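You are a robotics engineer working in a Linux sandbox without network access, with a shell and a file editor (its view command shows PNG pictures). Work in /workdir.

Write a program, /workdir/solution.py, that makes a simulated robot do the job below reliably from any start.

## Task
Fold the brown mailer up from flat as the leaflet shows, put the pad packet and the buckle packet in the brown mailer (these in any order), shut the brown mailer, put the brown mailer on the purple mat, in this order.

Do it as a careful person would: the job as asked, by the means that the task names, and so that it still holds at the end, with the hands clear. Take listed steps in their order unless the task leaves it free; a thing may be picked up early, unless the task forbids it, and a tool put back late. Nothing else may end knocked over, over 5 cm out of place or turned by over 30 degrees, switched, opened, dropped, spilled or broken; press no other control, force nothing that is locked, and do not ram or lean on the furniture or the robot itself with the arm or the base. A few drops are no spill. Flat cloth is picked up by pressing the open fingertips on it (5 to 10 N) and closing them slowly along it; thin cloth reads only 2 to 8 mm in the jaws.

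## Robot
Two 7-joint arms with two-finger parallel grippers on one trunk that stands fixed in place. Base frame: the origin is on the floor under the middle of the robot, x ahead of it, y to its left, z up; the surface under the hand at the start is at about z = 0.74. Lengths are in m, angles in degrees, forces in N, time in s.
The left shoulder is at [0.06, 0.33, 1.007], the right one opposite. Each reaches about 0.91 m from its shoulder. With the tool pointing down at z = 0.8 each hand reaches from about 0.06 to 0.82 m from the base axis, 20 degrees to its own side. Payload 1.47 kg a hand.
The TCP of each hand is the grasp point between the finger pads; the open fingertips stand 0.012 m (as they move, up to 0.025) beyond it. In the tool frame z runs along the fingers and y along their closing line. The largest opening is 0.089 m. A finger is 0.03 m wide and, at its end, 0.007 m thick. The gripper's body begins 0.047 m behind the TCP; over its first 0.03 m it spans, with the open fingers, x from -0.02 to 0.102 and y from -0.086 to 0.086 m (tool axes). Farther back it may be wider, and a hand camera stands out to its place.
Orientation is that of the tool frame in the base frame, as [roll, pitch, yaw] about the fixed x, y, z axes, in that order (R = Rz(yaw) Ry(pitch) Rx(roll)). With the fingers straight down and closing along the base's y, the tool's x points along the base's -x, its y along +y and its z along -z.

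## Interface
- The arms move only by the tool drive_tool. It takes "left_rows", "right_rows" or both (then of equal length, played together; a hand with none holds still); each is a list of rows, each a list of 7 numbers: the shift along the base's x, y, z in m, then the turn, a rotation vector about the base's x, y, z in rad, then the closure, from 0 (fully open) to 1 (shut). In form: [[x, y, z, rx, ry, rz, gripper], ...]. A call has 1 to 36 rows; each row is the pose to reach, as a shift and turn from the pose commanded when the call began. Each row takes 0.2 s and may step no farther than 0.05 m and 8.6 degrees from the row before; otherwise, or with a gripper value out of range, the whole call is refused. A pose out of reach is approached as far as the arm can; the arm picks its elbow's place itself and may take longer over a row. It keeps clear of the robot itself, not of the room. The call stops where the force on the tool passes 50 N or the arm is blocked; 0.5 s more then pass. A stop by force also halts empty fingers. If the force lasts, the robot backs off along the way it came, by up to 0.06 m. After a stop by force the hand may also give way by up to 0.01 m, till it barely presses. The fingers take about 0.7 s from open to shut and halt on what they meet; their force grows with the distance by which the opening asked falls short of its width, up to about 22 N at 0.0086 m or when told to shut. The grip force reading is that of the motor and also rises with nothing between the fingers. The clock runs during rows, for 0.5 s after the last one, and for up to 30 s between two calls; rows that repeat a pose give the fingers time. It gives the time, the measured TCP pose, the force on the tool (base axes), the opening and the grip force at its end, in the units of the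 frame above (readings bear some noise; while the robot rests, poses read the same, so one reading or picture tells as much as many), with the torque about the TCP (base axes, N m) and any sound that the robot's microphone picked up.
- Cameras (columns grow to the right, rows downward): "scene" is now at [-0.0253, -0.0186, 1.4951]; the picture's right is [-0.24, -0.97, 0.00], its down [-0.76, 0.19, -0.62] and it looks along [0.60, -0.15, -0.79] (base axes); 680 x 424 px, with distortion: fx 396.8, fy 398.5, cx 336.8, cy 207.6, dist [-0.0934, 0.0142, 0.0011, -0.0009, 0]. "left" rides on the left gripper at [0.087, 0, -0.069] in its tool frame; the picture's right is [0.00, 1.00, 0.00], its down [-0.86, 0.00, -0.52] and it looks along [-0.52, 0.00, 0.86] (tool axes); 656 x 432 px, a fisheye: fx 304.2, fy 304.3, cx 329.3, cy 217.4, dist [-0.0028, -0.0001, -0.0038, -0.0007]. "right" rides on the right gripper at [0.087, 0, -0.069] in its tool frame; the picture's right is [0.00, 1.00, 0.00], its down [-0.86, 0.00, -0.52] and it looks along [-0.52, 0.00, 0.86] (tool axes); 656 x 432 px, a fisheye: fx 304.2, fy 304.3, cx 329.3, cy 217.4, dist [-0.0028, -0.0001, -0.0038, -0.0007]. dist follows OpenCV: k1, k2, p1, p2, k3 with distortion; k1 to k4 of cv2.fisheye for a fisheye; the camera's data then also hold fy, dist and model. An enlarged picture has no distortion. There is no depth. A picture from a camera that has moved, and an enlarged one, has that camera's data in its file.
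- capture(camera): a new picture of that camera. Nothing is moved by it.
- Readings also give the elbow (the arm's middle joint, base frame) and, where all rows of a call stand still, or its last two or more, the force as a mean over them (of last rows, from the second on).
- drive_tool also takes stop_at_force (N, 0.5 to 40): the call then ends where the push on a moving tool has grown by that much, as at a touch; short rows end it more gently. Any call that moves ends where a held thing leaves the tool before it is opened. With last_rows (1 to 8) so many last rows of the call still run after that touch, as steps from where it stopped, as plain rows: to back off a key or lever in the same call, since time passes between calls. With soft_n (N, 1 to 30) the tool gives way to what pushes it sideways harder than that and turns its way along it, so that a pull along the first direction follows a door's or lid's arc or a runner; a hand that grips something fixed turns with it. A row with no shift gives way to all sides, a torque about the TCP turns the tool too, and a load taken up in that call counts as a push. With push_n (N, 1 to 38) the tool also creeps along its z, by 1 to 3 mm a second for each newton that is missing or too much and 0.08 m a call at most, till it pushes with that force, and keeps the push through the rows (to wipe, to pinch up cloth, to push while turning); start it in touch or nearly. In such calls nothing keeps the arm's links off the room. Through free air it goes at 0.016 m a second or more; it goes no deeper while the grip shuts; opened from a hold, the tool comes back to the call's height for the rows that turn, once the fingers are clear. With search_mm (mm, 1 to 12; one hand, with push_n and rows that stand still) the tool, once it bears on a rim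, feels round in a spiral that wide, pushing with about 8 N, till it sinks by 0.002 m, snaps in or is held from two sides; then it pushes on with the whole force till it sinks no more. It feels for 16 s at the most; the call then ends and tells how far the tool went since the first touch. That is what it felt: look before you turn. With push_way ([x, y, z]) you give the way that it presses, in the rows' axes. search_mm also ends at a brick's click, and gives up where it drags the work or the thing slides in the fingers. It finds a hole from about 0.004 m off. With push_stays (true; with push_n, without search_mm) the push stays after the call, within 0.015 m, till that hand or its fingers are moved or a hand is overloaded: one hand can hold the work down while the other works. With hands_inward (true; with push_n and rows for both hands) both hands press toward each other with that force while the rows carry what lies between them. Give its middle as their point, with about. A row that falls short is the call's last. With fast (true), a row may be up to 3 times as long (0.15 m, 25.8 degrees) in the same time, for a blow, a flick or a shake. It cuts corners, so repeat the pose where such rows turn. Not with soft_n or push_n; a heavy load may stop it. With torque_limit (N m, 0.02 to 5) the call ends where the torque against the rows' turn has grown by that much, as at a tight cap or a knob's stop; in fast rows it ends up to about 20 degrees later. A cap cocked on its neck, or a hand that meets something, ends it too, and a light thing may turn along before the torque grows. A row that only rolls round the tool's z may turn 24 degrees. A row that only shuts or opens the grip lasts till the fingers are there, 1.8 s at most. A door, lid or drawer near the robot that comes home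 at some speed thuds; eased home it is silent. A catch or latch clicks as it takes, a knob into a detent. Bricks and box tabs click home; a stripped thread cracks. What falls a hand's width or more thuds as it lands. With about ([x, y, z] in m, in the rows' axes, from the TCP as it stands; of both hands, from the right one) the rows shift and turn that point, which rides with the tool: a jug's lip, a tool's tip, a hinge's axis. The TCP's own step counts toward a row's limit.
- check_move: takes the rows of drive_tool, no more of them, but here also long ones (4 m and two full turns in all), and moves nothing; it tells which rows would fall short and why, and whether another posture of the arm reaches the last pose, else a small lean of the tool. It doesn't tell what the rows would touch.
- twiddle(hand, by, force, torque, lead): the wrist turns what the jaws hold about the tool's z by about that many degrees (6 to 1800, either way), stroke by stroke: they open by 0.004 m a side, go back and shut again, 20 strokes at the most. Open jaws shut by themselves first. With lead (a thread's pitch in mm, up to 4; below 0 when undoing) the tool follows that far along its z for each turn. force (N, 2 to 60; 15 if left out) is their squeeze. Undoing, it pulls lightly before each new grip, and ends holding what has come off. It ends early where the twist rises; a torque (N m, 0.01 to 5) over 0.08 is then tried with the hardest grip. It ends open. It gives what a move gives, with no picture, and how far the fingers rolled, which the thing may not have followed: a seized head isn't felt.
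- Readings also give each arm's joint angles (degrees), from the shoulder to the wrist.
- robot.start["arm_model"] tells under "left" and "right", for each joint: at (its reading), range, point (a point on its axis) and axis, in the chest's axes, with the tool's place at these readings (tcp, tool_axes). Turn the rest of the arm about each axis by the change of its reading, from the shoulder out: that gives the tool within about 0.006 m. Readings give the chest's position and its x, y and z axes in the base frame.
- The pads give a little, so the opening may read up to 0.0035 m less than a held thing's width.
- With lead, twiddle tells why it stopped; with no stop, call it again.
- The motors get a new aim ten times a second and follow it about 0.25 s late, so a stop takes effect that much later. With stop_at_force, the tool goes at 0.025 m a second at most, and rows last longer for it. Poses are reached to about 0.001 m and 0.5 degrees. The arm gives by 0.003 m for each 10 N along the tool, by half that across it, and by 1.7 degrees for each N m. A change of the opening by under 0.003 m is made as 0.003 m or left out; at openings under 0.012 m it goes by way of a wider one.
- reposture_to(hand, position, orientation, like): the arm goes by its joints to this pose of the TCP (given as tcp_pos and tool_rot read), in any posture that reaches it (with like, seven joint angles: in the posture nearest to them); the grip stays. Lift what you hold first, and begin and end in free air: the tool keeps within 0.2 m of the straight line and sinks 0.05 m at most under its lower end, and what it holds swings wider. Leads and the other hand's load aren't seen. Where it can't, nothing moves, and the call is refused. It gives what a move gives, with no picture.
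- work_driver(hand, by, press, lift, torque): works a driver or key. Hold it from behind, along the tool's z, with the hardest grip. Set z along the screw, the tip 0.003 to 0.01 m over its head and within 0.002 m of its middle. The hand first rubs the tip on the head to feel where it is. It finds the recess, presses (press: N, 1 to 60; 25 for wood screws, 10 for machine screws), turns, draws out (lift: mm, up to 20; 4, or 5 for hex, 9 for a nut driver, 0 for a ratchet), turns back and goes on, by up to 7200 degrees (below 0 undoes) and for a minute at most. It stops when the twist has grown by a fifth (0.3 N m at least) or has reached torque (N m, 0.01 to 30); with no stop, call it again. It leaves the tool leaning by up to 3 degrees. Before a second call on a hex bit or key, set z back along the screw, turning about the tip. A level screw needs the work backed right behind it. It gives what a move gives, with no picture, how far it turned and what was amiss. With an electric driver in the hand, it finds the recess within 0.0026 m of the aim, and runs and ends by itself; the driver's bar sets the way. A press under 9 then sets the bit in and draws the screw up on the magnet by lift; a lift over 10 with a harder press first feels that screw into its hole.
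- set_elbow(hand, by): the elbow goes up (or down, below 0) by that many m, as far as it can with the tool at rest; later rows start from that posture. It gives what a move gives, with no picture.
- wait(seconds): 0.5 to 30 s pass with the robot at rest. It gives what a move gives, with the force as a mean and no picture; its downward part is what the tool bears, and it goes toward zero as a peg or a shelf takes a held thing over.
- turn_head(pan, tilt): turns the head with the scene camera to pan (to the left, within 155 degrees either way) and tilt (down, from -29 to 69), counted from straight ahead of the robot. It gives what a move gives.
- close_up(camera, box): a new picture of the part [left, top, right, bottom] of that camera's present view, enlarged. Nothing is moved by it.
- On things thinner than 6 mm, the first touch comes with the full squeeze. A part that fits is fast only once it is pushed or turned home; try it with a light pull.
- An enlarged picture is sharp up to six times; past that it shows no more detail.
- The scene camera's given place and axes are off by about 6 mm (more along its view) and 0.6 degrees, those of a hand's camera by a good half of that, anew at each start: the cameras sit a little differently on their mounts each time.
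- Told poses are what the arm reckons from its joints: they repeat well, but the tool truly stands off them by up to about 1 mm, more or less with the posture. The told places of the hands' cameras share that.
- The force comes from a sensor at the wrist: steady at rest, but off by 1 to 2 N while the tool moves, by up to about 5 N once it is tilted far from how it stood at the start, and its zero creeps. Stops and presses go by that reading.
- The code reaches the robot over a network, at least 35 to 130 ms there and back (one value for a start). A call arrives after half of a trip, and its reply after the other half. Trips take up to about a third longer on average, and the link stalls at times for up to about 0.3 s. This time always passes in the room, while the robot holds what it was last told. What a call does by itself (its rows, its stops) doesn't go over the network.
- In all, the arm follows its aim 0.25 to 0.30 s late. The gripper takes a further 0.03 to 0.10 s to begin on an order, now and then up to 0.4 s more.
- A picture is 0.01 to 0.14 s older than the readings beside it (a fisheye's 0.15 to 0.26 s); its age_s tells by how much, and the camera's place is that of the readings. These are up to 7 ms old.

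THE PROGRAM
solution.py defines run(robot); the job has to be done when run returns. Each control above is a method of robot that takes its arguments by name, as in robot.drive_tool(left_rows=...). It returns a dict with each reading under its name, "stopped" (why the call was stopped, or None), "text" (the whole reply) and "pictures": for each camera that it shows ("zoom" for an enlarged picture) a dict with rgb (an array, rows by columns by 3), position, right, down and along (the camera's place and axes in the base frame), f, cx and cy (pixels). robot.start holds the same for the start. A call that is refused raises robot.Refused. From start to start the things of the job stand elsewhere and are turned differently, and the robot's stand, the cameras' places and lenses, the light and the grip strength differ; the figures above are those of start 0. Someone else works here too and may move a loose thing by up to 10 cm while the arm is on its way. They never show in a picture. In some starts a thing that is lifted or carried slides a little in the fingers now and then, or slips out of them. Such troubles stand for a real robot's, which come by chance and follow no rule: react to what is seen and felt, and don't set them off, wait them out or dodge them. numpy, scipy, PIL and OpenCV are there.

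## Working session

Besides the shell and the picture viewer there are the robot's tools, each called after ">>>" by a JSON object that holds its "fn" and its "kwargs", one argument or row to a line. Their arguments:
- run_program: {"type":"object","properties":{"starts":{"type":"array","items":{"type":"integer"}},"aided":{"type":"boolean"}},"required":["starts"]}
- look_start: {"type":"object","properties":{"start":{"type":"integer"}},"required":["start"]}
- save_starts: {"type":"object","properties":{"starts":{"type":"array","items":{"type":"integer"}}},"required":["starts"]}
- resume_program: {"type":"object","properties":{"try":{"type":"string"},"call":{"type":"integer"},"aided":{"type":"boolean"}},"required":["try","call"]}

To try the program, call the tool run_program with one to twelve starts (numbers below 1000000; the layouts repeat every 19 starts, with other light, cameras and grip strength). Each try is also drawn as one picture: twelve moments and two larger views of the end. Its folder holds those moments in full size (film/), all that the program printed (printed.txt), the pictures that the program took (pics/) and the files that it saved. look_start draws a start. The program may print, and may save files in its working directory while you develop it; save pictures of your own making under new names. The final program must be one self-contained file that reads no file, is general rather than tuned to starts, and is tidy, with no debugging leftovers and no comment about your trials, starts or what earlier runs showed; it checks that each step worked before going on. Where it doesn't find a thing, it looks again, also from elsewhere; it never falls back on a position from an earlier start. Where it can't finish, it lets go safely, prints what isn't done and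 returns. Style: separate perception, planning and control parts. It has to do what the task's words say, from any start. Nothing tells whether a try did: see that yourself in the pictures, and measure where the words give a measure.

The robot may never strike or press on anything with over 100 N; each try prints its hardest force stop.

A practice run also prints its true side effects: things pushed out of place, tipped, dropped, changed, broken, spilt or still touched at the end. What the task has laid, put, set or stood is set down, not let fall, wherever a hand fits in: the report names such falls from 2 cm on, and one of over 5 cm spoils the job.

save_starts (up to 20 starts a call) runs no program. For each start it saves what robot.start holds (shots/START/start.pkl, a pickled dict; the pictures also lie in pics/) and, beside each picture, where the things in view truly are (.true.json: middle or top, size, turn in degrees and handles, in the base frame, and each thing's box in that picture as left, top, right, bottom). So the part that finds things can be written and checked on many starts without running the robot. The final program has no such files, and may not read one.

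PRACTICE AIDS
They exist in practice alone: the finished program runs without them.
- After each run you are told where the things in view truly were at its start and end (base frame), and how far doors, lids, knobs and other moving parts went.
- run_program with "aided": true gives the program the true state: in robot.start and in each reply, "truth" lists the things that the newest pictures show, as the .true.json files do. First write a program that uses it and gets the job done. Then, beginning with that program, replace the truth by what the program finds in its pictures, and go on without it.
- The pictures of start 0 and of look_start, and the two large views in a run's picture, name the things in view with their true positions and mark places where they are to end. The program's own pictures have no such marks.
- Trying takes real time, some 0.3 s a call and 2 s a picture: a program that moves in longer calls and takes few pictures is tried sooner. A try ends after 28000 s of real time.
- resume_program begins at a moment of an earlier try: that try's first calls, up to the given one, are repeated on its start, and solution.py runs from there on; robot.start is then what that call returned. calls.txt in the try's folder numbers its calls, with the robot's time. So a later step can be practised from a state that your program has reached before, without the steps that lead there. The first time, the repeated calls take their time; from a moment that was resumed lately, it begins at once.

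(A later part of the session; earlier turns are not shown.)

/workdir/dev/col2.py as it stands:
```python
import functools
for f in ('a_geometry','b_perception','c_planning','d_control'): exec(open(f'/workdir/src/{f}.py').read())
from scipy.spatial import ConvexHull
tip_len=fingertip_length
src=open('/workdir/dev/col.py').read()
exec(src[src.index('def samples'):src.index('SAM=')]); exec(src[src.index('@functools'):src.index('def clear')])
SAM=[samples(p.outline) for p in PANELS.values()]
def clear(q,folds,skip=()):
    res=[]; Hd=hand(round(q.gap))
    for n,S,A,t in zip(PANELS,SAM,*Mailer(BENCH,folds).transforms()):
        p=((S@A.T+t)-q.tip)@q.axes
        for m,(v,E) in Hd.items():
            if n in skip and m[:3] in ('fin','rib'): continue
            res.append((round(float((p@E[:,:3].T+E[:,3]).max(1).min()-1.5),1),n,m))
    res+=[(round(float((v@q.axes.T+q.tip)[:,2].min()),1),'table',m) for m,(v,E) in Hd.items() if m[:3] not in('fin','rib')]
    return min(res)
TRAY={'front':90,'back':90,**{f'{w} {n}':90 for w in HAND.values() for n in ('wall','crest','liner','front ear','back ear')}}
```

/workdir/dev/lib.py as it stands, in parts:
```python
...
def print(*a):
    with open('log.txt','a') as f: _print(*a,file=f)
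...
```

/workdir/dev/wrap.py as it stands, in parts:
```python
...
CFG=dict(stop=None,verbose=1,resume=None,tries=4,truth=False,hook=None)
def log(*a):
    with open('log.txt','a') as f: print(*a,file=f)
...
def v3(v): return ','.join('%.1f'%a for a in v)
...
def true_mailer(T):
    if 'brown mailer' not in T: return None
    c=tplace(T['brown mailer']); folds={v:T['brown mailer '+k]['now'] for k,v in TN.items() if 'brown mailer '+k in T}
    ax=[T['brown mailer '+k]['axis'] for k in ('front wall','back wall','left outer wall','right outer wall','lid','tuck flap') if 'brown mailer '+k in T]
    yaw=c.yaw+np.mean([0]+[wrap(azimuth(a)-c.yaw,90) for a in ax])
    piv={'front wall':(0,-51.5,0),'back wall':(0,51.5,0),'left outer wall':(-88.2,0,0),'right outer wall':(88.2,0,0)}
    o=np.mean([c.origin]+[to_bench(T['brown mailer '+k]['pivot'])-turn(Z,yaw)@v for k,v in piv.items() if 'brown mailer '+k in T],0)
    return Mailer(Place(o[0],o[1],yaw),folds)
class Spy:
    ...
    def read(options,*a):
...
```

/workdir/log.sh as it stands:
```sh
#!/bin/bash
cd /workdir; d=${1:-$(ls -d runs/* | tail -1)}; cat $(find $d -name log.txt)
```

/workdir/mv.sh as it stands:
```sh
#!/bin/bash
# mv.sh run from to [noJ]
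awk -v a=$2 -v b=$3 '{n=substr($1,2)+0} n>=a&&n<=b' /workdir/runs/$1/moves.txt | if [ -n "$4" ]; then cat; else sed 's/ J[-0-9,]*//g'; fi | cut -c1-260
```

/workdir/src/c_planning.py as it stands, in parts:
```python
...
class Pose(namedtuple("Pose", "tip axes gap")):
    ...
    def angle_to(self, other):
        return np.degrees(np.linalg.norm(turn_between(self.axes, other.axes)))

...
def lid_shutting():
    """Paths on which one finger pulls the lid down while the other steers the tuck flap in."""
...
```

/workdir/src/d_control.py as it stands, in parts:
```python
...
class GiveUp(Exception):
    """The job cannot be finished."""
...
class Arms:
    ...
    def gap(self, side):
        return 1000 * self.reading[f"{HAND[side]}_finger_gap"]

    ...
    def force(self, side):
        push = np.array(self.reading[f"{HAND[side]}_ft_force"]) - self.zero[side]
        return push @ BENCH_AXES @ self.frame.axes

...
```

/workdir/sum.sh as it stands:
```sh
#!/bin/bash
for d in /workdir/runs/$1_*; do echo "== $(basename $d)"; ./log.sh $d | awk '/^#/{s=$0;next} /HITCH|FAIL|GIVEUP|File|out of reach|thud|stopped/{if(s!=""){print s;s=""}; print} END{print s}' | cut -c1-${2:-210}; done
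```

```bash
cd /workdir && ./sum.sh 065 190
```

```text
== 065_start0
#196 t=455 real=1063 lock the left wall
  #198 TRACK FAIL 0.087 err 1.7,-1.3,0.0
  #199 HITCH the mailer is not where it was
  #201 TRACK FAIL 0.091 err 1.4,-0.4,-0.4
  #202 HITCH the mailer is not where it was
GIVEUP the mailer is not where it was

== 065_start13
#308 t=653 real=1633 shut the lid
  #319 ['shut'] ['stopped in row 4 (left hand): the held thing left the tool; the commanded pose is now the measured one']
  #327 HITCH the lid does not stay shut
  #329 TRACK FAIL 0.462 err 40.1,12.8,0.2
  #332 HITCH the mailer is not where it was
GIVEUP the mailer is not where it was

== 065_start14
#335 t=684 real=1704 END
== 065_start15
#0 t=0 real=0 lay the blank out
  #33 ['drag', 'lay_out'] ['stopped in row 17 (right hand): the force on the tool passed its limit at 50 N (the readings are from after the stop); the commanded pose is now the measured one'
  #33 HITCH stopped in row 17 (right hand): the force on the tool passed its limit at 50 N (the readings are from after the stop); the commanded pose is now the measured one
#93 t=195 real=387 fold the back wall up
  #112 HITCH the pad lost the flap's edge
#383 t=814 real=1966 END
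== 065_start3
#35 t=66 real=142 fold the front wall up
  #49 HITCH the pad lost the flap's edge
  #68 HITCH the pad lost the flap's edge
GIVEUP the pad lost the flap's edge

== 065_start7
#162 t=380 real=874 lock the left wall
  #181 TRACK FAIL 0.076 err 0.4,0.7,0.1
  #182 HITCH the mailer is not where it was
  #184 TRACK FAIL 0.089 err 1.3,1.0,0.1
  #185 HITCH the mailer is not where it was
GIVEUP the mailer is not where it was

== 065_start8
#77 t=156 real=301 fold the back wall up
  #95 HITCH the pad lost the flap's edge
#135 t=291 real=609 push the tray out
  #142 TRACK FAIL 0.297 err 58.3,1.3,3.6
  #143 HITCH the mailer is not where it was
#180 t=388 real=833 fold the left ears in
  #185 ['crease', 'fold_ears'] ["left hand out of reach, approached as far as the arm can: row 5 (row 5: the arm would meet the robot's body; short by 0.021 m and 2.0 degrees)"]
  #185 HITCH a pose is out of reach
  #186 ['retreat', 'withdraw'] ["left hand out of reach, approached as far as the arm can: row 4 (row 4: the arm would meet the robot's body; short by 0.03 m and 0.0 degrees)"]
  #186 HITCH a pose is out of reach
  #192 ['crease', 'fold_ears'] ["left hand out of reach, approached as far as the arm can: row 5 (row 5: the arm would meet the robot's body; short by 0.019 m and 2.0 degrees)"]
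  #192 HITCH a pose is out of reach
GIVEUP a pose is out of reach

== 065_start9
#316 t=652 real=1645 END
```

```bash
cd /workdir && echo S3; ./mv.sh 065_start3 36 68 | cut -c1-130; grep track runs/065_start3/log.txt; echo S8; ./mv.sh 065_start8 86 95 | cut -c1-130; ./mv.sh 065_start8 135 146 | cut -c1-150;  ./mv.sh 065_start8 182 186 J| cut -c1-170; echo S15; ./mv.sh 065_start15 29 34 | cut -c1-170; ./mv.sh 065_start15 103 112 | cut -c1-130
```

```text
S3
#36 repose<hold_down l -58.6,13.2,132.2 g0.0 F0.3,-0.2,0.1 | 
#38 hold_down<fold_front l 11.4,24.4,83.7 g29.9 F-0.4,-0.4,0.1 | 
#39 press<hold_down l 11.2,24.7,14.5 g29.9 F-2.3,-0.7,7.4 | 
#40 press<hold_down l 11.2,24.7,14.3 g30.3 F-0.6,-1.2,15.3 | 
#41 press<hold_down l 11.2,24.8,14.2 g30.9 F-2.7,-1.9,24.9 | 
#42 press<hold_down l 11.1,24.7,14.3 g30.9 F0.1,-0.6,27.3 | 
#44 repose<fold_front r 119.1,-84.4,103.8 g0.0 F-0.2,0.1,-0.5 | 
#45 crack<fold_front r 28.6,-84.0,12.0 g59.5 F0.2,0.4,0.2 | 
#46 crack<fold_front r 29.0,-80.8,1.4 g63.2 F3.6,-15.3,6.1 | 
#47 crack<fold_front r 28.9,-80.9,1.9 g62.6 F2.4,-12.8,5.5 | 
#48 crack<fold_front r 28.9,-71.0,12.4 g59.5 F-0.2,0.0,-0.3 | 
#49 lift<crack r 29.8,-71.1,100.0 g59.5 F0.1,0.3,-0.3 | 
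#50 retreat<withdraw r 29.5,-81.9,188.9 g71.7 F0.0,0.2,-0.3 | 
#51 repose<stand_aside r 250.1,-18.8,169.7 g71.7 F-0.2,0.3,-0.6 | 
#52 lift<let_go l 10.3,24.7,85.4 g29.9 F0.2,0.3,0.1 | 
#53 let_go<withdraw l -169.8,9.9,119.6 g29.9 F0.2,-0.1,0.1 | 
#54 repose<stand_aside l -250.2,-26.7,170.0 g29.9 F0.3,-0.2,-0.1 | 
#55 repose<hold_down l -57.4,14.2,132.9 g29.9 F0.3,0.4,0.4 | 
#57 hold_down<fold_front l 11.3,24.1,82.8 g29.9 F0.3,-0.1,0.3 | 
#58 press<hold_down l 12.0,24.2,14.4 g29.9 F-0.2,-0.8,7.6 | 
#59 press<hold_down l 12.0,24.3,14.1 g30.3 F-2.1,-1.6,15.8 | 
#60 press<hold_down l 11.9,24.3,14.0 g30.3 F-0.9,-1.5,24.3 | 
#61 press<hold_down l 11.7,24.3,14.0 g30.9 F-0.2,-0.9,29.2 | 
#63 repose<fold_front r 119.5,-83.1,103.8 g71.7 F0.3,0.4,-0.3 | 
#64 crack<fold_front r 29.5,-83.6,11.9 g59.8 F0.0,0.4,-0.1 | 
#65 crack<fold_front r 28.4,-80.6,2.1 g63.2 F0.9,-15.6,4.6 | 
#66 crack<fold_front r 28.5,-80.3,3.1 g62.9 F1.6,-11.4,6.4 | 
#67 crack<fold_front r 29.8,-71.0,12.5 g59.8 F-0.2,0.2,-0.3 | 
#68 lift<crack r 30.8,-71.0,99.8 g59.8 F0.2,0.7,-0.6 | 
  #37 track 0.003 err 0.4,-1.3,-0.1
  #43 track 0.003 err 0.2,-1.1,-0.2
  #56 track 0.003 err 0.4,-1.1,-0.1
  #62 track 0.003 err 0.1,-1.0,-0.2
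S8
#86 repose<fold_back r 145.2,134.4,103.2 g60.5 F-0.3,0.0,0.2 | 
#87 crack<fold_back r 84.8,173.5,11.2 g60.5 F-0.3,0.2,0.0 |  box 0.0,376.9,2.2
#88 crack<fold_back r 85.2,167.2,3.5 g61.2 F-1.0,4.7,1.7 | 
#89 crack<fold_back r 85.1,165.4,3.6 g61.2 F-0.7,4.6,2.1 |  box -0.7,375.2,1.1
#90 crack<fold_back r 84.9,165.1,3.6 g61.2 F-0.5,3.2,2.2 | 
#91 crack<fold_back r 85.9,164.7,3.5 g61.2 F1.2,2.0,2.9 | 
#92 crack<fold_back r 86.1,161.8,27.6 g61.2 F-0.2,5.0,0.1 | back=8 lid=4
#93 crack<fold_back r 86.9,155.2,50.8 g61.2 F-0.5,4.9,0.2 | back=14 lid=9
#94 crack<fold_back r 86.5,140.5,71.1 g60.5 F0.0,0.1,0.0 | back=2 lid=-1
#95 lift<crack r 86.5,141.1,100.2 g60.5 F0.0,0.5,-0.3 | 
#137 repose<push_out r 59.8,3.2,109.6 g0.0 F-0.5,-0.3,0.2 | fron=80 RFE=-23 box -59.9,428.2,-12.7
#138 push_out r -0.4,32.5,9.8 g70.0 F-0.1,-0.4,-0.3 | 
#139 push_out r 0.5,32.6,9.8 g70.0 F0.0,-0.3,0.0 | back=83 box -58.3,454.6,-3.5
#140 push_out r 99.4,2.2,119.7 g70.0 F-0.3,0.1,-0.3 | 
#141 repose<stand_aside r 250.2,-16.1,169.4 g70.0 F-0.1,-0.4,0.1 | 
#145 repose<hold_down l -115.3,-12.4,132.8 g69.5 F0.7,0.6,-0.6 | 
#182 crease<fold_ears l -54.4,27.7,20.1 g0.0 F0.1,-0.2,-1.1 J-72,82,73,141,-113,34,-88 | LBE=154
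#183 wait<crease  | 
#184 crease<fold_ears l -171.4,13.4,85.1 g0.0 F0.9,0.5,-0.9 J-97,79,84,146,-68,40,-130 | 
#185 crease<fold_ears l -113.8,-95.4,84.8 g0.0 F0.9,0.7,-0.7 J-109,71,90,168,-83,36,-116 | 
#186 retreat<withdraw l -113.5,-95.0,84.4 g24.9 F1.0,0.8,-0.8 J-109,71,90,168,-83,36,-116 | 
S15
#29 repose<drag l -66.8,701.7,100.9 g47.7 F0.0,-0.5,-0.4 | 
#30 repose<drag r 115.0,364.8,98.8 g88.7 F0.1,0.0,0.3 | 
#32 drag<lay_out l -66.8,701.8,30.7 g0.0 F0.4,-0.5,0.1 r 116.6,365.7,29.4 g0.0 F0.2,0.1,0.2 | 
#33 drag<lay_out l -56.5,692.1,1.6 g0.0 F0.2,-0.6,0.3 r 106.5,375.3,-0.2 g0.0 F0.1,0.1,0.6 | 
#34 retreat<withdraw l -63.9,679.1,90.6 g24.8 F0.0,-0.2,-0.5 | 
#103 crack<fold_back r 85.3,173.1,11.9 g60.5 F0.0,-0.1,0.1 | 
#104 crack<fold_back r 85.2,165.9,3.7 g61.1 F-0.4,4.6,2.3 | 
#105 crack<fold_back r 84.5,164.6,3.8 g60.8 F-0.8,3.2,2.4 | 
#106 crack<fold_back r 85.0,164.2,3.7 g60.8 F0.0,2.4,2.7 |  box -2.9,445.5,0.0
#107 crack<fold_back r 85.4,164.1,3.8 g60.8 F-0.1,1.9,2.8 | 
#108 crack<fold_back r 86.7,160.8,27.2 g60.8 F0.4,3.3,-0.2 | back=6 lid=5
#109 crack<fold_back r 88.1,153.4,50.4 g61.1 F0.3,4.4,0.0 | back=12 lid=10
#110 crack<fold_back r 89.2,142.9,72.0 g61.1 F1.6,4.9,0.7 | back=20 lid=13
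#111 crack<fold_back r 88.5,125.9,90.2 g60.5 F0.3,-0.2,0.0 | back=4 lid=-1
#112 lift<crack r 88.6,126.0,100.1 g60.5 F0.0,-0.2,0.0 | 
```

```bash
cd /workdir && for s in 0 3 7 8 9 13 14 15; do echo == $s $(grep -c "drag<" runs/065_start$s/moves.txt) $(grep -h "fold the front" runs/065_start$s/log.txt); awk '/fold the front/{exit} /find|calib/' runs/065_start$s/log.txt | sed 's/err.*//' | tr '\n' ';' | cut -c1-420; echo; done; grep -h "drag<" runs/065_start{0,7,13}/moves.txt | sed 's/ J[-0-9,]*//g; s/drag<lay_out//; s/ g0.0//g' | cut -c1-130
```

```text
== 0 13 #58 t=151 real=311 fold the front wall up
  #5 find 88.3,700.4,-177.6 ;  #31 find 88.0,700.5,-177.6 ;  #39 find -49.4,557.9,-86.0 ;  #46 find 4.7,465.2,-0.7 ;  #58 calib True ;

== 3 3 #35 t=66 real=142 fold the front wall up
  #5 find 81.3,480.2,-3.2 ;  #19 find 81.0,480.3,-3.3 ;  #23 find -4.3,461.6,-0.1 ;  #35 calib True ;

== 7 5 #26 t=65 real=150 fold the front wall up
  #5 find 68.9,563.4,27.5 ;  #8 find 69.0,563.3,27.5 ;  #14 find -14.9,459.3,0.9 ;  #26 calib True ;

== 8 5 #49 t=101 real=202 fold the front wall up
  #5 find 152.9,417.0,29.7 ;  #31 find 152.7,417.1,29.7 ;  #37 find -4.3,362.5,0.6 ;  #49 calib True ;

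== 9 6 #27 t=67 real=172 fold the front wall up
  #5 find 84.5,460.0,71.2 ;  #8 find 83.9,460.4,71.1 ;  #15 find 8.4,396.0,1.1 ;  #27 calib True ;

== 13 6 #50 t=108 real=253 fold the front wall up
  #5 find 43.7,475.6,-79.9 ;  #31 find 44.9,474.3,-79.9 ;  #38 find -3.7,457.2,1.0 ;  #50 calib True ;

== 14 5 #37 t=79 real=195 fold the front wall up
  #5 find 14.4,569.5,-43.4 ;  #19 find 14.8,569.7,-43.4 ;  #25 find -28.2,448.4,1.5 ;  #37 calib True ;

== 15 9 #65 t=141 real=289 fold the front wall up
  #5 find 24.0,532.6,-89.0 ;  #31 find 24.5,533.3,-88.9 ;  #42 find 24.1,532.6,-89.0 ;  #45 find 24.4,533.3,-88.9 ;  #53 find -9.0,446.2,-0.5 ;  #65 calib True ;

#32  l -82.8,784.4,33.8 F-0.3,0.5,0.4 r 259.5,617.3,28.4 F-0.2,-0.2,0.2 | 
#33  l -93.1,733.6,2.6 F0.1,1.9,2.6 r 207.4,604.0,-0.1 F1.8,0.8,3.2 |  box 58.6,671.1,-178.2
#34  l -165.0,657.9,-0.5 F0.6,1.5,2.9 r 138.3,537.6,-0.2 F0.0,-2.3,4.2 |  box -14.0,601.2,-175.3
#35  l -190.5,553.6,-0.6 F0.0,1.8,2.8 r 120.1,633.7,-0.2 F1.3,-1.9,4.1 |  box -34.1,588.8,-142.2
#36  l -169.3,460.0,-0.2 F-0.7,2.0,3.5 r 64.6,687.8,1.8 F0.7,-0.6,2.8 |  box -51.0,572.0,-113.0
#37  l -104.7,393.0,-0.5 F1.2,1.2,2.6 r 1.1,709.1,3.4 F-0.5,-0.3,2.3 |  box -53.1,554.1,-86.0
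#38  l -121.8,373.4,28.9 F0.1,0.0,0.1 r 18.9,729.6,32.4 F0.3,0.0,-0.6 |  box -52.1,556.9,-86.4
#40  l -149.3,721.6,30.0 F0.2,0.4,0.3 r 51.5,395.2,28.6 F0.1,0.2,0.0 | 
#41  l -154.7,671.3,-0.6 F0.8,1.3,3.1 r 56.7,420.7,-0.1 F-1.5,-1.5,3.6 |  box -50.6,545.4,-75.6
#42  l -192.6,578.2,-0.5 F0.1,2.2,3.4 r 113.6,481.9,-0.1 F-0.5,-1.5,2.9 |  box -40.6,523.9,-43.3
#43  l -181.8,484.4,-0.5 F-1.4,1.9,3.2 r 137.9,548.1,-0.2 F0.3,-1.9,3.8 |  box -21.9,507.3,-15.5
#44  l -147.9,392.4,-0.4 F-0.7,2.3,3.7 r 147.5,533.7,-0.3 F0.3,1.9,2.9 |  box 0.0,467.8,-1.1
#45  l -167.0,369.7,28.9 F0.4,0.0,0.0 r 167.7,550.5,28.9 F-0.1,0.0,-0.2 |  box 0.8,465.2,-1.1
#9  l -116.4,569.0,28.2 F-0.2,0.2,0.1 r 260.2,564.7,28.4 F0.2,-0.2,-0.4 | 
#10  l -120.9,534.3,0.0 F1.5,0.6,2.3 r 201.6,547.4,0.7 F3.1,2.1,5.9 |  box 40.4,536.7,26.0
#11  l -159.0,554.3,0.0 F-0.2,-2.3,3.7 r 156.4,469.2,0.5 F2.0,3.2,6.0 |  box -2.0,504.6,11.0
#12  l -154.7,538.7,0.0 F1.3,-1.7,4.1 r 156.2,380.3,-1.6 F-0.1,0.0,0.2 |  box -1.2,463.8,0.7
#13  l -167.7,550.7,29.2 F0.1,0.0,-0.1 r 167.3,369.7,28.5 F0.0,0.2,-0.2 | 
#32  l -70.4,626.9,29.0 F0.1,-0.1,0.2 r 163.3,324.0,28.8 F0.0,-0.1,0.3 | 
#33  l -87.0,619.7,-0.7 F1.2,0.0,2.7 r 99.8,348.2,-0.5 F2.1,-1.3,4.0 |  box 13.7,485.0,-81.3
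#34  l -168.2,596.0,-0.6 F0.2,1.8,2.8 r 75.7,379.9,-0.7 F-0.8,-2.2,3.9 |  box -42.6,489.0,-67.0
#35  l -198.5,501.9,-0.3 F-4.3,2.8,4.0 r 122.4,444.1,-0.6 F4.0,-3.7,5.1 |  box -40.2,474.0,-33.2
#36  l -170.2,407.1,-0.3 F-2.1,1.7,4.8 r 138.9,514.2,-0.5 F0.9,-2.0,4.1 |  box -15.4,458.0,-7.4
#37  l -168.1,369.5,28.7 F0.4,-0.2,0.1 r 167.9,551.1,28.8 F0.1,-0.4,0.3 |  box -4.0,458.6,1.1
```

```bash
cd /workdir && for s in 0 7 8 9 13 14 15; do echo "== $s"; grep -h "crack<fold_back" runs/065_start$s/moves.txt | sed 's/ J[-0-9,]*//g; s/crack<fold_back r [-0-9.]*,//; s/ g[0-9.]*//g; s/^#[0-9]* //' | tr '\n' ';' | cut -c1-1000; echo; done; echo; ./mv.sh 065_start0 150 196 | grep -v "crack\|press" | cut -c1-170
```

```text
== 0
173.3,11.8 F-0.1,0.1,0.2 | ;166.5,3.9 F-0.5,4.6,1.4 | ;164.8,3.7 F-0.5,4.6,1.8 |  box 0.8,466.3,-1.8;166.5,3.9 F1.3,6.4,0.7 |  box 0.3,463.6,-2.9;165.9,3.7 F0.5,6.7,0.6 | lid=2;163.0,28.6 F0.9,4.6,0.2 | back=7 lid=7;155.7,51.9 F0.3,5.8,0.5 | back=12 lid=12;144.9,74.0 F0.2,5.9,1.3 | back=19 lid=16 box 0.2,462.7,-4.0;130.1,92.5 F0.3,4.3,1.3 | back=25 lid=22;171.4,25.0 F-0.3,-0.3,0.1 | back=7 lid=6 box 0.0,463.9,-2.9;

== 7
174.0,12.1 F-0.1,0.4,0.1 | ;167.1,4.9 F-0.7,5.1,2.3 | ;165.2,5.2 F-0.6,5.3,1.8 | ;165.9,7.2 F-0.4,3.0,5.0 |  box -0.9,466.8,0.0;167.5,4.9 F0.4,8.0,0.8 |  box -1.5,465.3,-0.6;164.3,28.9 F1.7,6.5,0.1 | back=5 lid=6;157.4,52.7 F1.5,6.8,0.2 | back=12 lid=11;147.1,74.7 F1.6,6.3,0.7 | back=18 lid=16;131.2,93.5 F2.2,4.4,1.5 | lid=29;171.8,23.6 F1.0,0.4,-0.3 | back=3 lid=8;

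== 8
173.5,11.2 F-0.3,0.2,0.0 |  box 0.0,376.9,2.2;167.2,3.5 F-1.0,4.7,1.7 | ;165.4,3.6 F-0.7,4.6,2.1 |  box -0.7,375.2,1.1;165.1,3.6 F-0.5,3.2,2.2 | ;164.7,3.5 F1.2,2.0,2.9 | ;161.8,27.6 F-0.2,5.0,0.1 | back=8 lid=4;155.2,50.8 F-0.5,4.9,0.2 | back=14 lid=9;140.5,71.1 F0.0,0.1,0.0 | back=2 lid=-1;174.0,11.4 F-0.4,-0.2,0.0 | ;167.1,3.7 F-0.8,4.4,2.2 | ;165.2,3.4 F-0.6,4.0,1.8 |  box -0.5,373.3,-0.6;164.9,3.4 F-1.6,4.1,2.2 | ;164.8,3.5 F-0.4,3.1,2.5 | ;161.2,27.7 F0.3,3.7,0.1 | back=10 lid=3;153.6,50.1 F0.1,3.8,0.0 | back=17 lid=8;142.7,71.5 F-0.1,4.4,0.4 | back=24 lid=12;128.0,90.3 F-0.1,3.9,0.5 | back=33 box 0.0,371.6,-1.6;172.7,23.9 F-0.3,-0.2,-0.2 | back=11 lid=1;

== 9
173.3,11.3 F0.1,0.4,0.3 | ;167.0,3.4 F-0.5,5.3,1.3 | ;165.5,3.5 F-0.4,5.9,0.9 |  box -0.5,396.7,0.6;167.7,4.2 F0.9,8.1,0.1 |  box -0.7,394.5,-0.6;166.2,3.6 F-0.1,6.7,0.6 | back=2 lid=2;162.8,28.7 F0.0,6.0,0.2 | back=8 lid=7 box -0.7,393.6,-1.6;155.3,51.5 F-0.6,5.0,0.2 | back=14 lid=12;144.2,73.0 F-0.7,4.9,0.5 | back=21 lid=16;129.3,92.2 F1.1,4.6,1.3 | back=29;172.0,24.2 F0.0,0.2,0.0 | back=10 lid=4;

== 13
172.8,11.6 F-0.2,0.1,0.4 | ;166.4,3.6 F-0.5,4.8,1.6 | ;164.8,3.7 F-0.8,5.3,0.6 | ;164.7,3.2 F-1.0,3.5,2.1 |  box -3.7,459.2,0.6;167.4,3.4 F0.3,7.0,1.0 |  box -3.7,457.6,-0.5;163.4,28.5 F0.9,6.6,0.5 | back=6 lid=6;156.5,52.3 F1.0,6.0,0.9 | back=12 lid=11;146.1,74.0 F1.2,5.8,1.8 | back=19 lid=14;131.7,94.9 F0.1,5.7,3.1 | back=28 lid=16;171.7,24.6 F0.1,-0.3,0.2 | back=7 lid=1;

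== 14
174.1,12.1 F0.2,-0.6,0.1 | ;166.2,3.9 F-0.9,5.3,1.4 | ;165.9,4.0 F-0.8,4.7,1.4 |  box -14.5,457.7,0.6;167.9,4.0 F0.3,7.6,0.8 |  box -14.7,455.8,-0.6;167.0,3.8 F-0.2,7.1,0.1 | ;164.0,28.3 F1.0,5.8,0.0 | back=5 lid=7;157.2,52.5 F0.1,6.2,0.6 | back=11 lid=12 box -15.0,454.4,-1.6;146.7,74.7 F0.5,5.1,0.6 | back=18 lid=17;131.5,93.9 F0.5,4.0,1.3 | back=21 lid=25;171.4,24.7 F0.2,-0.4,-0.1 | back=4 lid=6 box -15.5,455.8,-0.6;

== 15
173.1,11.9 F0.0,-0.1,0.1 | ;165.9,3.7 F-0.4,4.6,2.3 | ;164.6,3.8 F-0.8,3.2,2.4 | ;164.2,3.7 F0.0,2.4,2.7 |  box -2.9,445.5,0.0;164.1,3.8 F-0.1,1.9,2.8 | ;160.8,27.2 F0.4,3.3,-0.2 | back=6 lid=5;153.4,50.4 F0.3,4.4,0.0 | back=12 lid=10;142.9,72.0 F1.6,4.9,0.7 | back=20 lid=13;125.9,90.2 F0.3,-0.2,0.0 | back=4 lid=-1;173.7,11.3 F0.0,0.1,0.3 | ;165.8,3.9 F-0.9,4.3,1.9 | ;164.6,4.0 F-0.3,4.4,1.9 |  box -3.0,444.6,-1.1;164.5,3.9 F-0.3,4.2,2.0 | ;164.2,4.0 F-0.9,4.4,2.3 | ;160.5,27.3 F0.1,3.4,0.3 | back=11 lid=2;153.1,50.9 F0.4,4.3,0.8 | back=18 lid=7;142.1,71.4 F0.0,3.9,0.4 | back=24 lid=11;127.5,89.8 F0.8,3.4,1.3 | back=34 RWg=2;171.5,23.9 F0.0,-0.2,0.5 | back=12 lid=1;


#153 crease<roll_side r 30.6,-20.0,59.8 g31.5 F-0.7,0.5,3.1 | RW=90 RC=71 RL=24 RBE=96
#154 wait<crease  | RC=73
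#155 crease<roll_side r 53.9,-20.3,135.0 g31.5 F0.2,0.2,0.0 | RL=10
#156 roll_side r 68.7,-20.7,50.3 g46.5 F-0.4,-0.9,2.3 | RL=27 RBE=99
#157 roll_side r 86.0,-20.1,21.6 g9.1 F2.4,-0.9,-3.3 | RC=60 RL=120 RBE=90
#158 roll_side r 86.3,-19.8,20.6 g9.1 F5.7,-2.2,6.5 | 
#159 lift<let_go l -43.9,-3.1,84.9 g0.0 F-0.7,1.3,0.5 | back=79
#160 let_go<roll_side l -169.7,-18.8,120.3 g0.0 F-0.2,1.1,0.6 | 
#161 repose<stand_aside l -247.5,-37.2,169.9 g0.0 F-0.1,0.0,0.2 | 
#163 crease<fold_ears l -55.2,28.0,20.3 g0.0 F-0.9,0.0,0.7 | LBE=155
#164 wait<crease  | 
#165 crease<fold_ears l -171.6,13.6,84.4 g0.0 F-0.8,1.2,0.7 | 
#166 crease<fold_ears l -56.5,-25.0,20.1 g0.0 F-0.6,2.1,0.6 | LFE=158 LBE=90 box -1.9,460.1,-4.0
#167 wait<crease  | 
#168 crease<fold_ears l -166.5,-28.5,85.7 g0.0 F-0.1,1.0,0.8 | LFE=92
#169 repose<stand_aside l -247.1,-37.5,169.6 g0.0 F0.2,0.1,0.1 | 
#173 roll_side l -182.4,-27.4,103.5 g59.8 F0.3,0.2,0.5 | 
#182 crease<roll_side l -31.4,-19.7,60.0 g31.8 F0.3,-0.3,3.7 | LW=90 LC=74 LL=18
#183 wait<crease  | LC=77 RC=61
#184 crease<roll_side l -54.5,-20.4,135.2 g31.8 F0.1,0.4,0.3 | LL=6 RL=118
#185 roll_side l -69.1,-19.8,50.5 g45.8 F-0.8,-0.1,2.5 | LC=69 LL=31
#186 roll_side l -85.5,-20.1,22.6 g9.1 F-2.2,0.4,-1.1 | LL=113 LFE=90
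#187 roll_side l -85.3,-19.7,19.9 g9.1 F-4.4,-0.6,5.3 | 
#188 let_go<square_walls l -85.1,-20.3,106.1 g84.3 F0.1,0.3,0.4 | LW=51 LC=41 LL=62 LFE=87
#189 let_go<square_walls l -170.2,-34.9,120.0 g84.3 F-0.2,0.2,0.4 | back=81
#190 repose<stand_aside l -246.2,-36.1,170.4 g84.3 F0.2,0.1,0.4 | LBE=86
#193 square_walls l -59.5,-67.7,46.0 g0.0 F-1.4,-2.0,-0.3 | fron=84 box -1.1,463.8,-5.1
#194 square_walls l -169.7,-83.0,119.8 g0.0 F-0.1,0.3,0.6 | fron=92 back=85 lid=11 box -2.0,461.0,-4.0
#195 repose<stand_aside l -247.6,-37.4,169.9 g0.0 F0.1,0.3,0.6 | 
```

```bash
cd /workdir && ./mv.sh 065_start7 148 185 | cut -c1-170; ./log.sh runs/065_start7 | tail -22 | cut -c1-120; echo; ./mv.sh 065_start13 308 330 J | cut -c1-190
```

```text
#148 crease<roll_side l -30.9,-19.8,60.0 g31.6 F0.3,-0.4,3.2 | LW=89 LC=78 LL=15
#149 wait<crease  | LBE=91
#150 crease<roll_side l -54.3,-20.3,135.1 g31.6 F0.0,0.1,0.1 | LL=1
#151 roll_side l -68.7,-19.9,51.1 g46.2 F0.2,-0.5,2.3 | LW=91 LC=75 LL=23 LFE=94 LBE=94
#152 roll_side l -85.0,-20.4,22.9 g9.5 F-0.2,-0.1,-1.4 | LC=69 LL=111 LFE=90 LBE=90
#153 roll_side l -85.2,-19.9,19.8 g9.2 F-3.0,-0.8,4.9 | 
#154 let_go<square_walls l -85.1,-20.5,106.1 g84.3 F-0.2,-0.1,0.1 | LW=51 LC=42 LL=65 LFE=87
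#155 let_go<square_walls l -170.0,-34.9,120.1 g84.3 F-0.1,-0.2,0.4 | back=81
#156 repose<stand_aside l -245.4,-27.6,170.5 g84.3 F0.2,-0.2,0.3 | LBE=87
#159 square_walls l -60.2,-68.5,46.0 g0.0 F-0.2,-2.9,-1.2 |  box -4.0,470.1,-1.1
#160 square_walls l -170.0,-83.2,120.0 g0.0 F0.1,0.0,-0.1 | fron=87 back=90 box -4.6,466.5,0.0
#161 repose<stand_aside l -246.3,-25.7,169.7 g0.0 F-0.2,0.3,0.2 | 
#165 roll_side<lock_side l -69.3,-20.2,49.6 g45.9 F-1.2,0.0,0.4 | LW=88 LFE=89 LBE=89
#166 roll_side<lock_side l -85.6,-20.2,22.7 g9.5 F-2.6,0.7,-1.8 | LW=90 LC=68 LL=112 RC=64 RL=115
#167 roll_side<lock_side l -85.5,-19.6,19.3 g9.2 F-4.7,-0.1,3.5 | 
#168 lock_side l -85.7,-19.5,19.3 g9.2 F-0.9,-0.6,6.4 | 
#169 lock_side l -85.6,-19.5,18.9 g9.2 F-2.1,-0.2,11.4 | 
#170 lock_side l -85.7,-19.4,17.8 g9.2 F-0.7,-0.4,13.3 | LC=70 LL=110
#171 lock_side l -85.7,-19.4,17.8 g9.2 F-2.4,-1.7,17.9 | 
#172 lock_side l -85.7,-19.3,17.8 g9.2 F-2.1,-0.8,23.1 | 
#173 lock_side l -85.7,-19.3,17.7 g9.2 F-1.5,-1.4,26.6 | 
#174 lock_side l -85.7,-19.3,17.4 g9.2 F-3.4,-1.4,32.1 | LC=73 LL=107
#175 lock_side l -85.4,-19.3,17.0 g9.2 F-0.6,-0.1,34.0 | LC=76 LL=104
#176 lock_side l -85.8,-19.0,15.0 g9.5 F-1.0,-1.0,35.4 | LC=82 LL=99
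#177 let_go<lock_side l -86.2,-19.3,100.3 g83.6 F0.0,-0.5,0.1 | 
#178 let_go<lock_side l -169.9,-34.3,120.2 g83.6 F-0.2,0.1,-0.3 | 
#179 repose<stand_aside l -245.9,-26.8,170.3 g83.6 F0.2,0.1,0.0 | 
  #136 read 96  {'LFE': 92}
#136 t=318 real=706 roll the left wall over
  #137 read flat  {'LW': 1, 'LC': 0, 'LL': 1}
  #138 track 0.026 err 0.0,0.3,-0.0
#153 t=362 real=825 square the walls
  #157 read sprung  {'LW': 51, 'LC': 42, 'LL': 65}
  #158 track 0.031 err 1.1,0.2,0.1
  #162 read 94  {'back': 90}
  #162 read 88  {'fron': 87}
#162 t=380 real=874 lock the left wall
  #163 read sprung  {'LW': 51, 'LC': 42, 'LL': 65}
  #164 track 0.043 err 0.9,0.5,0.1
  #176 ['lock_side'] ['heard: click']
  #180 read rolled  {'LW': 90, 'LC': 81, 'LL': 98}
  #181 TRACK FAIL 0.076 err 0.4,0.7,0.1
  #182 find -2.7,467.2,0.1 err 1.3,1.0,0.1
  #182 HITCH the mailer is not where it was
  #183 read rolled  {'LW': 90, 'LC': 81, 'LL': 98}
  #184 TRACK FAIL 0.089 err 1.3,1.0,0.1
  #185 find -2.9,467.5,0.0 err 1.2,1.2,0.0
  #185 HITCH the mailer is not where it was
GIVEUP the mailer is not where it was

#309 let_go<shut r 84.0,-48.8,104.0 g30.4 F0.1,0.3,0.1 J1,-11,40,151,-20,23,-120 | RC=91
#310 let_go<shut r 169.0,-63.8,119.1 g30.4 F0.2,0.2,0.1 J12,-27,22,163,-6,23,-141 | 
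#311 repose<stand_aside r 251.8,-10.3,170.0 g30.4 F-0.1,0.2,0.2 J-83,53,111,132,-49,79,-98 | 
#312 repose<shut r 173.9,-9.9,114.2 g30.4 F0.1,0.1,0.5 J-86,81,94,142,-60,57,-130 | 
#314 shut r 93.3,0.2,51.9 g20.9 F0.6,0.5,7.4 J-68,79,81,137,-72,44,-120 | 
#315 repose<shut l -170.0,0.6,200.3 g0.0 F-0.2,-0.3,0.0 J-11,29,35,86,-2,103,-66 | 
#316 shut l -40.7,44.2,219.1 g47.2 F-0.6,-0.3,-0.1 J11,52,34,45,-5,118,-52 | 
#317 shut l -38.7,-16.7,79.7 g61.2 F-3.9,11.6,30.1 J0,19,37,118,-9,52,-49 | lid=59 tuck=106 pad -29.0,460.0,-91.0 z11 t0
#318 wait<shut  |  box -4.1,456.8,-0.4
#319 shut l -48.3,-32.5,109.7 g47.5 F-0.1,0.0,0.2 J-2,14,39,119,-4,58,-53 | lid=45 tuck=74 box -5.1,451.3,2.2 pad -30.0,453.0,-88.0 z11 t0 buc 35.0,456.0,-88.0 z11 t0
#320 shut l -170.3,-32.8,129.7 g47.5 F-0.2,-0.2,-0.2 J-12,-1,33,129,4,60,-72 | tuck=72 box -43.0,445.3,-1.5 pad -66.0,449.0,-92.0 z11 t0 buc 2.0,449.0,-91.0 z11 t0
#321 repose<stand_aside l -246.8,-23.3,170.7 g47.5 F-0.1,-0.1,-0.4 J-84,53,111,133,-50,78,-98 | fron=90 back=91 lid=34
#322 lift<let_go r 91.1,-2.0,88.4 g20.0 F0.1,0.1,0.4 J-70,78,87,138,-66,47,-120 | 
#323 let_go<shut r 167.6,-18.0,123.5 g20.0 F-0.2,0.2,0.4 J-86,81,96,143,-58,57,-130 | 
#324 repose<stand_aside r 252.8,-12.1,169.7 g20.0 F0.3,0.6,0.1 J-84,53,111,132,-49,79,-98 | 
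#328 repose<shut r 174.5,-9.8,113.6 g20.0 F-0.1,0.2,0.7 J-85,81,94,141,-59,58,-130 | 
#330 retreat<withdraw r 225.3,-9.7,187.5 g32.0 F0.0,0.1,0.8 J-92,81,107,137,-48,69,-135 | 
```

```bash
cd /workdir && for s in 9 14 15; do grep -h "shut " runs/065_start$s/moves.txt | sed 's/ J[-0-9,]*//g' | sed -n 7,10p | cut -c1-150; awk '/^#/{p=($0~/shut|tuck|wing|mat/)} p' runs/065_start$s/log.txt | grep -v "^#" | tr '\n' ';' | sed 's/  */ /g' | cut -c1-900; echo; done; ./log.sh runs/065_start13 | grep -A4 "shut the"; python3 - <<'EOF'
exec(open('/workdir/dev/col2.py').read())
c,s,p=lid_shutting()
print([round(q.gap) for q in s+p]); print([round(a.angle_to(b)) for a,b in zip(s+p,(s+p)[1:])]); print([round(np.linalg.norm(a.tip-b.tip)) for a,b in zip(s+p,(s+p)[1:])])
EOF
cat > dev/hook.py <<'EOF'
def _hook(job,spy):
    A=job.arms; old=A.follow
    def follow(side,path,**k):
        if _sys._getframe(1).f_code.co_name=='shut' and len(path)>15:
            old(side,path[:5],**k)
            for p in path[5:]:
                r=old(side,[p],**k); m=true_mailer(spy.all).folds
                log('   g%.0f/%.0f'%(p.gap,A.gap(side)),'lid %.0f tuck %.0f f %.0f b %.0f'%(m['lid'],m['tuck'],m['front'],m['back']),v3(A.force(side)))
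            raise GiveUp('x')
        return old(side,path,**k)
    A.follow=follow
CFG['hook']=_hook
EOF
./mk "truth=True,tries=1" 065_start13 "shut the"
```

```text
#293 shut l -40.3,-31.3,61.2 g48.0 F-1.0,0.9,6.0 | lid=91 tuck=88 LC=93 RWg=89 box 0.9,452.6,1.8 pad -25.0,455.0,-88.0 z11 t0 buc 42.0,455.0,93.0 z11 
#294 wait<shut  | 
#295 shut l -169.7,-32.6,130.4 g47.5 F0.3,-0.1,-0.5 | back=91
#298 let_go<shut r 170.7,-15.4,119.8 g20.4 F-0.8,0.2,-0.1 | 
 #253 track 0.017 err 0.5,-1.0,0.0; #256 track 0.006 err 0.5,-1.2,0.1; #263 read 72 {'tuck': 72}; #264 track 0.005 err 0.4,-1.0,0.2; #270 read 88 {'RWg': 87}; #275 track 0.036 err 0.1,-1.2,0.3; #278 track 0.037 err 0.5,-0.8,0.3; #284 read 84 {'LWg': 89}; #289 track 0.036 err 0.7,-1.1,-0.1; #302 read 74 {'lid': 91}; #307 track 0.003 err 0.8,-1.3,0.1; #315 track 0.003 err 1.0,0.9,-0.1;

#312 shut l -40.0,-31.1,60.0 g49.2 F0.4,1.3,4.2 | lid=91 box -17.1,455.3,2.2 pad -42.0,459.0,92.0 z11 t0
#313 wait<shut  | 
#314 shut l -170.3,-32.2,130.4 g48.4 F0.5,0.4,-0.1 | tuck=88
#317 let_go<shut r 170.1,-13.7,119.3 g20.4 F0.1,0.8,0.5 | 
 #272 track 0.038 err 0.2,-0.3,0.3; #275 track 0.039 err -0.2,-0.6,0.1; #282 read 72 {'tuck': 72}; #283 track 0.021 err -0.0,-0.5,0.2; #289 read 88 {'RWg': 88}; #294 track 0.018 err -0.0,-0.7,0.3; #297 track 0.020 err -0.0,-0.5,0.2; #303 read 84 {'LWg': 88}; #308 track 0.018 err 0.1,-0.2,0.1; #321 read 74 {'lid': 91}; #326 track 0.005 err 0.3,-0.6,0.2; #334 track 0.002 err 0.3,2.7,-0.1;

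#360 shut l -40.3,-31.5,61.6 g48.7 F-1.5,0.5,6.4 | lid=91 tuck=88 box 1.0,460.9,4.0 pad -25.0,462.0,-86.0 z11 t0
#361 wait<shut  | 
#362 shut l -169.4,-31.5,130.4 g48.4 F0.0,-0.5,0.0 | fron=89 back=91
#365 let_go<shut r 169.8,-14.9,119.6 g20.1 F-0.4,-1.2,0.9 | 
 #320 track 0.013 err 0.9,-0.2,0.1; #323 track 0.007 err 0.9,-0.1,0.3; #330 read 72 {'tuck': 72}; #331 track 0.017 err 0.3,-0.2,0.4; #337 read 88 {'RWg': 88}; #342 track 0.019 err 0.6,-0.4,0.1; #345 track 0.016 err 1.1,-0.5,0.2; #351 read 88 {'LWg': 88}; #356 track 0.018 err 0.8,-0.7,0.2; #369 read 80 {'lid': 91}; #374 track 0.005 err 1.0,-0.8,-0.0; #382 track 0.007 err 2.3,2.3,0.1;

#308 t=653 real=1633 shut the lid
  #313 track 0.014 err 0.8,-1.0,-0.2
  #319 ['shut'] ['stopped in row 4 (left hand): the held thing left the tool; the commanded pose is now the measured one']
  #327 read 92  {'lid': 34}
  #327 HITCH the lid does not stay shut
[47, 48, 49, 51, 53, 55, 58, 57, 53, 49, 46, 45, 45, 46, 47, 49, 51, 50, 49, 48, 48, 48]
[9, 5, 3, 2, 2, 3, 5, 4, 5, 4, 3, 1, 0, 1, 3, 5, 3, 2, 1, 3, 2]
[13, 13, 13, 11, 15, 13, 11, 8, 7, 5, 4, 4, 4, 3, 3, 4, 5, 4, 4, 2, 1]
resume at call 308
```

>>> {"fn": "resume_program", "kwargs": {
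  "try": "065_start13",
  "call": 308,
  "aided": true
}}

```text
start 13: the program ran to its end; ended at 671 s after 10 calls; force stops 0; side effects: none; picture: runs/066_start13/film.png
truly, at the start (base frame, m): brown mailer middle [0.478, -0.043, 0.741], turned -170.0 degrees; pad packet middle [0.414, 0.207, 0.748], turned -100.0 degrees; brown mailer inside top [0.479, -0.047, 0.743], turned -170.0 degrees; buckle packet middle [0.575, 0.192, 0.748], turned -61.0 degrees; purple mat top [0.52, -0.45, 0.742], turned -90.0 degrees; lamp box middle [0.41, 0.671, 0.761], turned -3.0 degrees; header sign middle [0.59, 0.695, 0.785], turned 0.0 degrees; brown mailer lid middle [0.505, -0.199, 0.741], turned to -0.0 degrees (shut 90.0, open 0.0); pad box middle [0.41, 0.759, 0.756], turned -2.0 degrees; brown mailer tuck flap middle [0.518, -0.273, 0.741], turned to -0.0 degrees (shut 90.0, open 0.0); brown mailer back wall middle [0.492, -0.122, 0.741], turned to -0.0 degrees (shut 90.0, open 0.0); brown mailer right lid wing middle [0.409, -0.216, 0.741], turned to 0.0 degrees (shut 90.0, open 0.0); brown mailer left lid wing middle [0.602, -0.183, 0.741], turned to 0.0 degrees (shut 90.0, open 0.0); brown mailer right back ear middle [0.386, -0.138, 0.741], turned to 0.0 degrees (shut 90.0, open 0.0); brown mailer left back ear middle [0.598, -0.102, 0.741], turned to 0.0 degrees (shut 90.0, open 0.0); brown mailer right outer wall middle [0.363, -0.063, 0.741], turned to -0.0 degrees (shut 90.0, open 0.0)
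truly, at the end (base frame, m): brown mailer middle [0.487, 0.002, 0.741], turned -91.0 degrees; pad packet middle [0.477, 0.027, 0.751], turned -180.0 degrees; brown mailer inside top [0.491, 0.002, 0.743], turned -91.0 degrees; buckle packet middle [0.476, -0.04, 0.751], turned 178.0 degrees; purple mat top [0.52, -0.45, 0.742], turned -90.0 degrees; brown mailer left wall top middle [0.489, 0.087, 0.799], turned to 90.0 degrees (shut 90.0, open 0.0); brown mailer right wall top middle [0.486, -0.083, 0.799], turned to 90.0 degrees (shut 90.0, open 0.0); brown mailer left front ear middle [0.46, 0.088, 0.768], turned to 89.4 degrees (shut 90.0, open 0.0); brown mailer left outer wall middle [0.489, 0.091, 0.77], turned to 89.5 degrees (shut 90.0, open 0.0); brown mailer right outer wall middle [0.486, -0.086, 0.77], turned to 89.5 degrees (shut 90.0, open 0.0); brown mailer right front ear middle [0.457, -0.082, 0.768], turned to 89.9 degrees (shut 90.0, open 0.0); brown mailer left inner wall middle [0.489, 0.084, 0.771], turned to 89.3 degrees (shut 90.0, open 0.0); brown mailer right inner wall middle [0.486, -0.079, 0.771], turned to 89.2 degrees (shut 90.0, open 0.0); brown mailer right back ear middle [0.564, -0.107, 0.742], turned to 1.3 degrees (shut 90.0, open 0.0); brown mailer left back ear middle [0.568, 0.108, 0.742], turned to 0.7 degrees (shut 90.0, open 0.0); brown mailer front wall middle [0.436, 0.003, 0.77], turned to 90.5 degrees (shut 90.0, open 0.0)
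truly, parts that move: brown mailer lid turns from 90 (shut) to 0 (open) degrees: -0 at the start, -1.2 to 0.3 on the way, -0.7 at the end; brown mailer tuck flap turns from 90 (shut) to 0 (open) degrees: -0 at the start, -0 to 0.3 on the way, 0.3 at the end; brown mailer back wall turns from 90 (shut) to 0 (open) degrees: -0 at the start, -0 to 0.9 on the way, 0.5 at the end; brown mailer right lid wing turns from 90 (shut) to 0 (open) degrees: 0 at the start, -0.1 to 0.6 on the way, 0.6 at the end; brown mailer left lid wing turns from 90 (shut) to 0 (open) degrees: 0 at the start, 0 to 0 on the way, -0 at the end; brown mailer right back ear turns from 90 (shut) to 0 (open) degrees: 0 at the start, 0 to 1.3 on the way, 1.3 at the end; brown mailer left back ear turns from 90 (shut) to 0 (open) degrees: 0 at the start, 0 to 0.8 on the way, 0.7 at the end; brown mailer right outer wall turns from 90 (shut) to 0 (open) degrees: -0 at the start, -0 to 94.1 on the way, 89.5 at the end
```

```bash
cd /workdir && ./log.sh
```

```text
#1 t=0 real=2 shut the lid
  #2 ['let_go', 'shut'] ['stopped in row 5 (right hand): the held thing left the tool; the commanded pose is now the measured one']
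  #7 TRACK FAIL 0.282 err 0.5,-30.2,-0.4
  #10 find -1.9,486.8,-0.9 err 0.1,-0.6,0.2
  #10 HITCH the mailer is not where it was
GIVEUP the mailer is not where it was
```

```bash
cd /workdir && rm dev/hook.py; cat dev/per.py; ls runs/065_start9/*.pkl | tail -14
```

```text
import pickle,json,glob,time,sys
for f in ('a_geometry','b_perception'): exec(open(f'/workdir/src/{f}.py').read())
np.set_printoptions(precision=1,suppress=True,linewidth=200)
def tplace(t):
    p=to_bench(t.get('centre',t.get('top'))); return Place(p[0],p[1],wrap(t['yaw']+90))
def pd(a,b,per=360): return 'None' if a is None else '(%.1f %.1f %.1f)'%(a.x-b.x,a.y-b.y,wrap(a.yaw-b.yaw,per))
def overlay(view,m,im=None,col=(255,255,0)):
    im=view.rgb.copy() if im is None else im
    p=CARD.edges(m)[0]; vis=~CARD.hidden(m,p,view.eye)
    for u,v in view.project(p[vis]):
        if 0<=u<im.shape[1]-1 and 0<=v<im.shape[0]-1: im[int(round(v)),int(round(u))]=col; im[int(round(v)),int(round(u))-1]=col
    return im
def show(ims,cols=3,scale=1,fn='/workdir/pics/t.png'):
    ims=[cv2.resize(np.uint8(np.clip(i,0,255)),None,fx=scale,fy=scale,interpolation=cv2.INTER_AREA) for i in ims]
    ims=[np.dstack([i]*3) if i.ndim==2 else i for i in ims]
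    h=max(i.shape[0] for i in ims); w=max(i.shape[1] for i in ims); W=np.zeros((h*((len(ims)+cols-1)//cols),w*cols,3),np.uint8)
    for j,i in enumerate(ims): W[j//cols*h:j//cols*h+i.shape[0],j%cols*w:j%cols*w+i.shape[1]]=i
    cv2.imwrite(fn,W[:,:,::-1])
def shot(k):
    s=pickle.load(open(f'/workdir/shots/{k}/start.pkl','rb')); T={}
    for f in glob.glob(f'/workdir/shots/{k}/pics/*.true.json'): T.update({t['name']:t for t in json.load(open(f))['things']})
    return s,T
runs/065_start9/263_zoom.pkl
runs/065_start9/264_zoom.pkl
runs/065_start9/270_zoom.pkl
runs/065_start9/275_zoom.pkl
runs/065_start9/278_zoom.pkl
runs/065_start9/284_zoom.pkl
runs/065_start9/289_zoom.pkl
runs/065_start9/300_zoom.pkl
runs/065_start9/301_left.pkl
runs/065_start9/302_right.pkl
runs/065_start9/304_scene.pkl
runs/065_start9/307_zoom.pkl
runs/065_start9/315_zoom.pkl
runs/065_start9/316_scene.pkl
```

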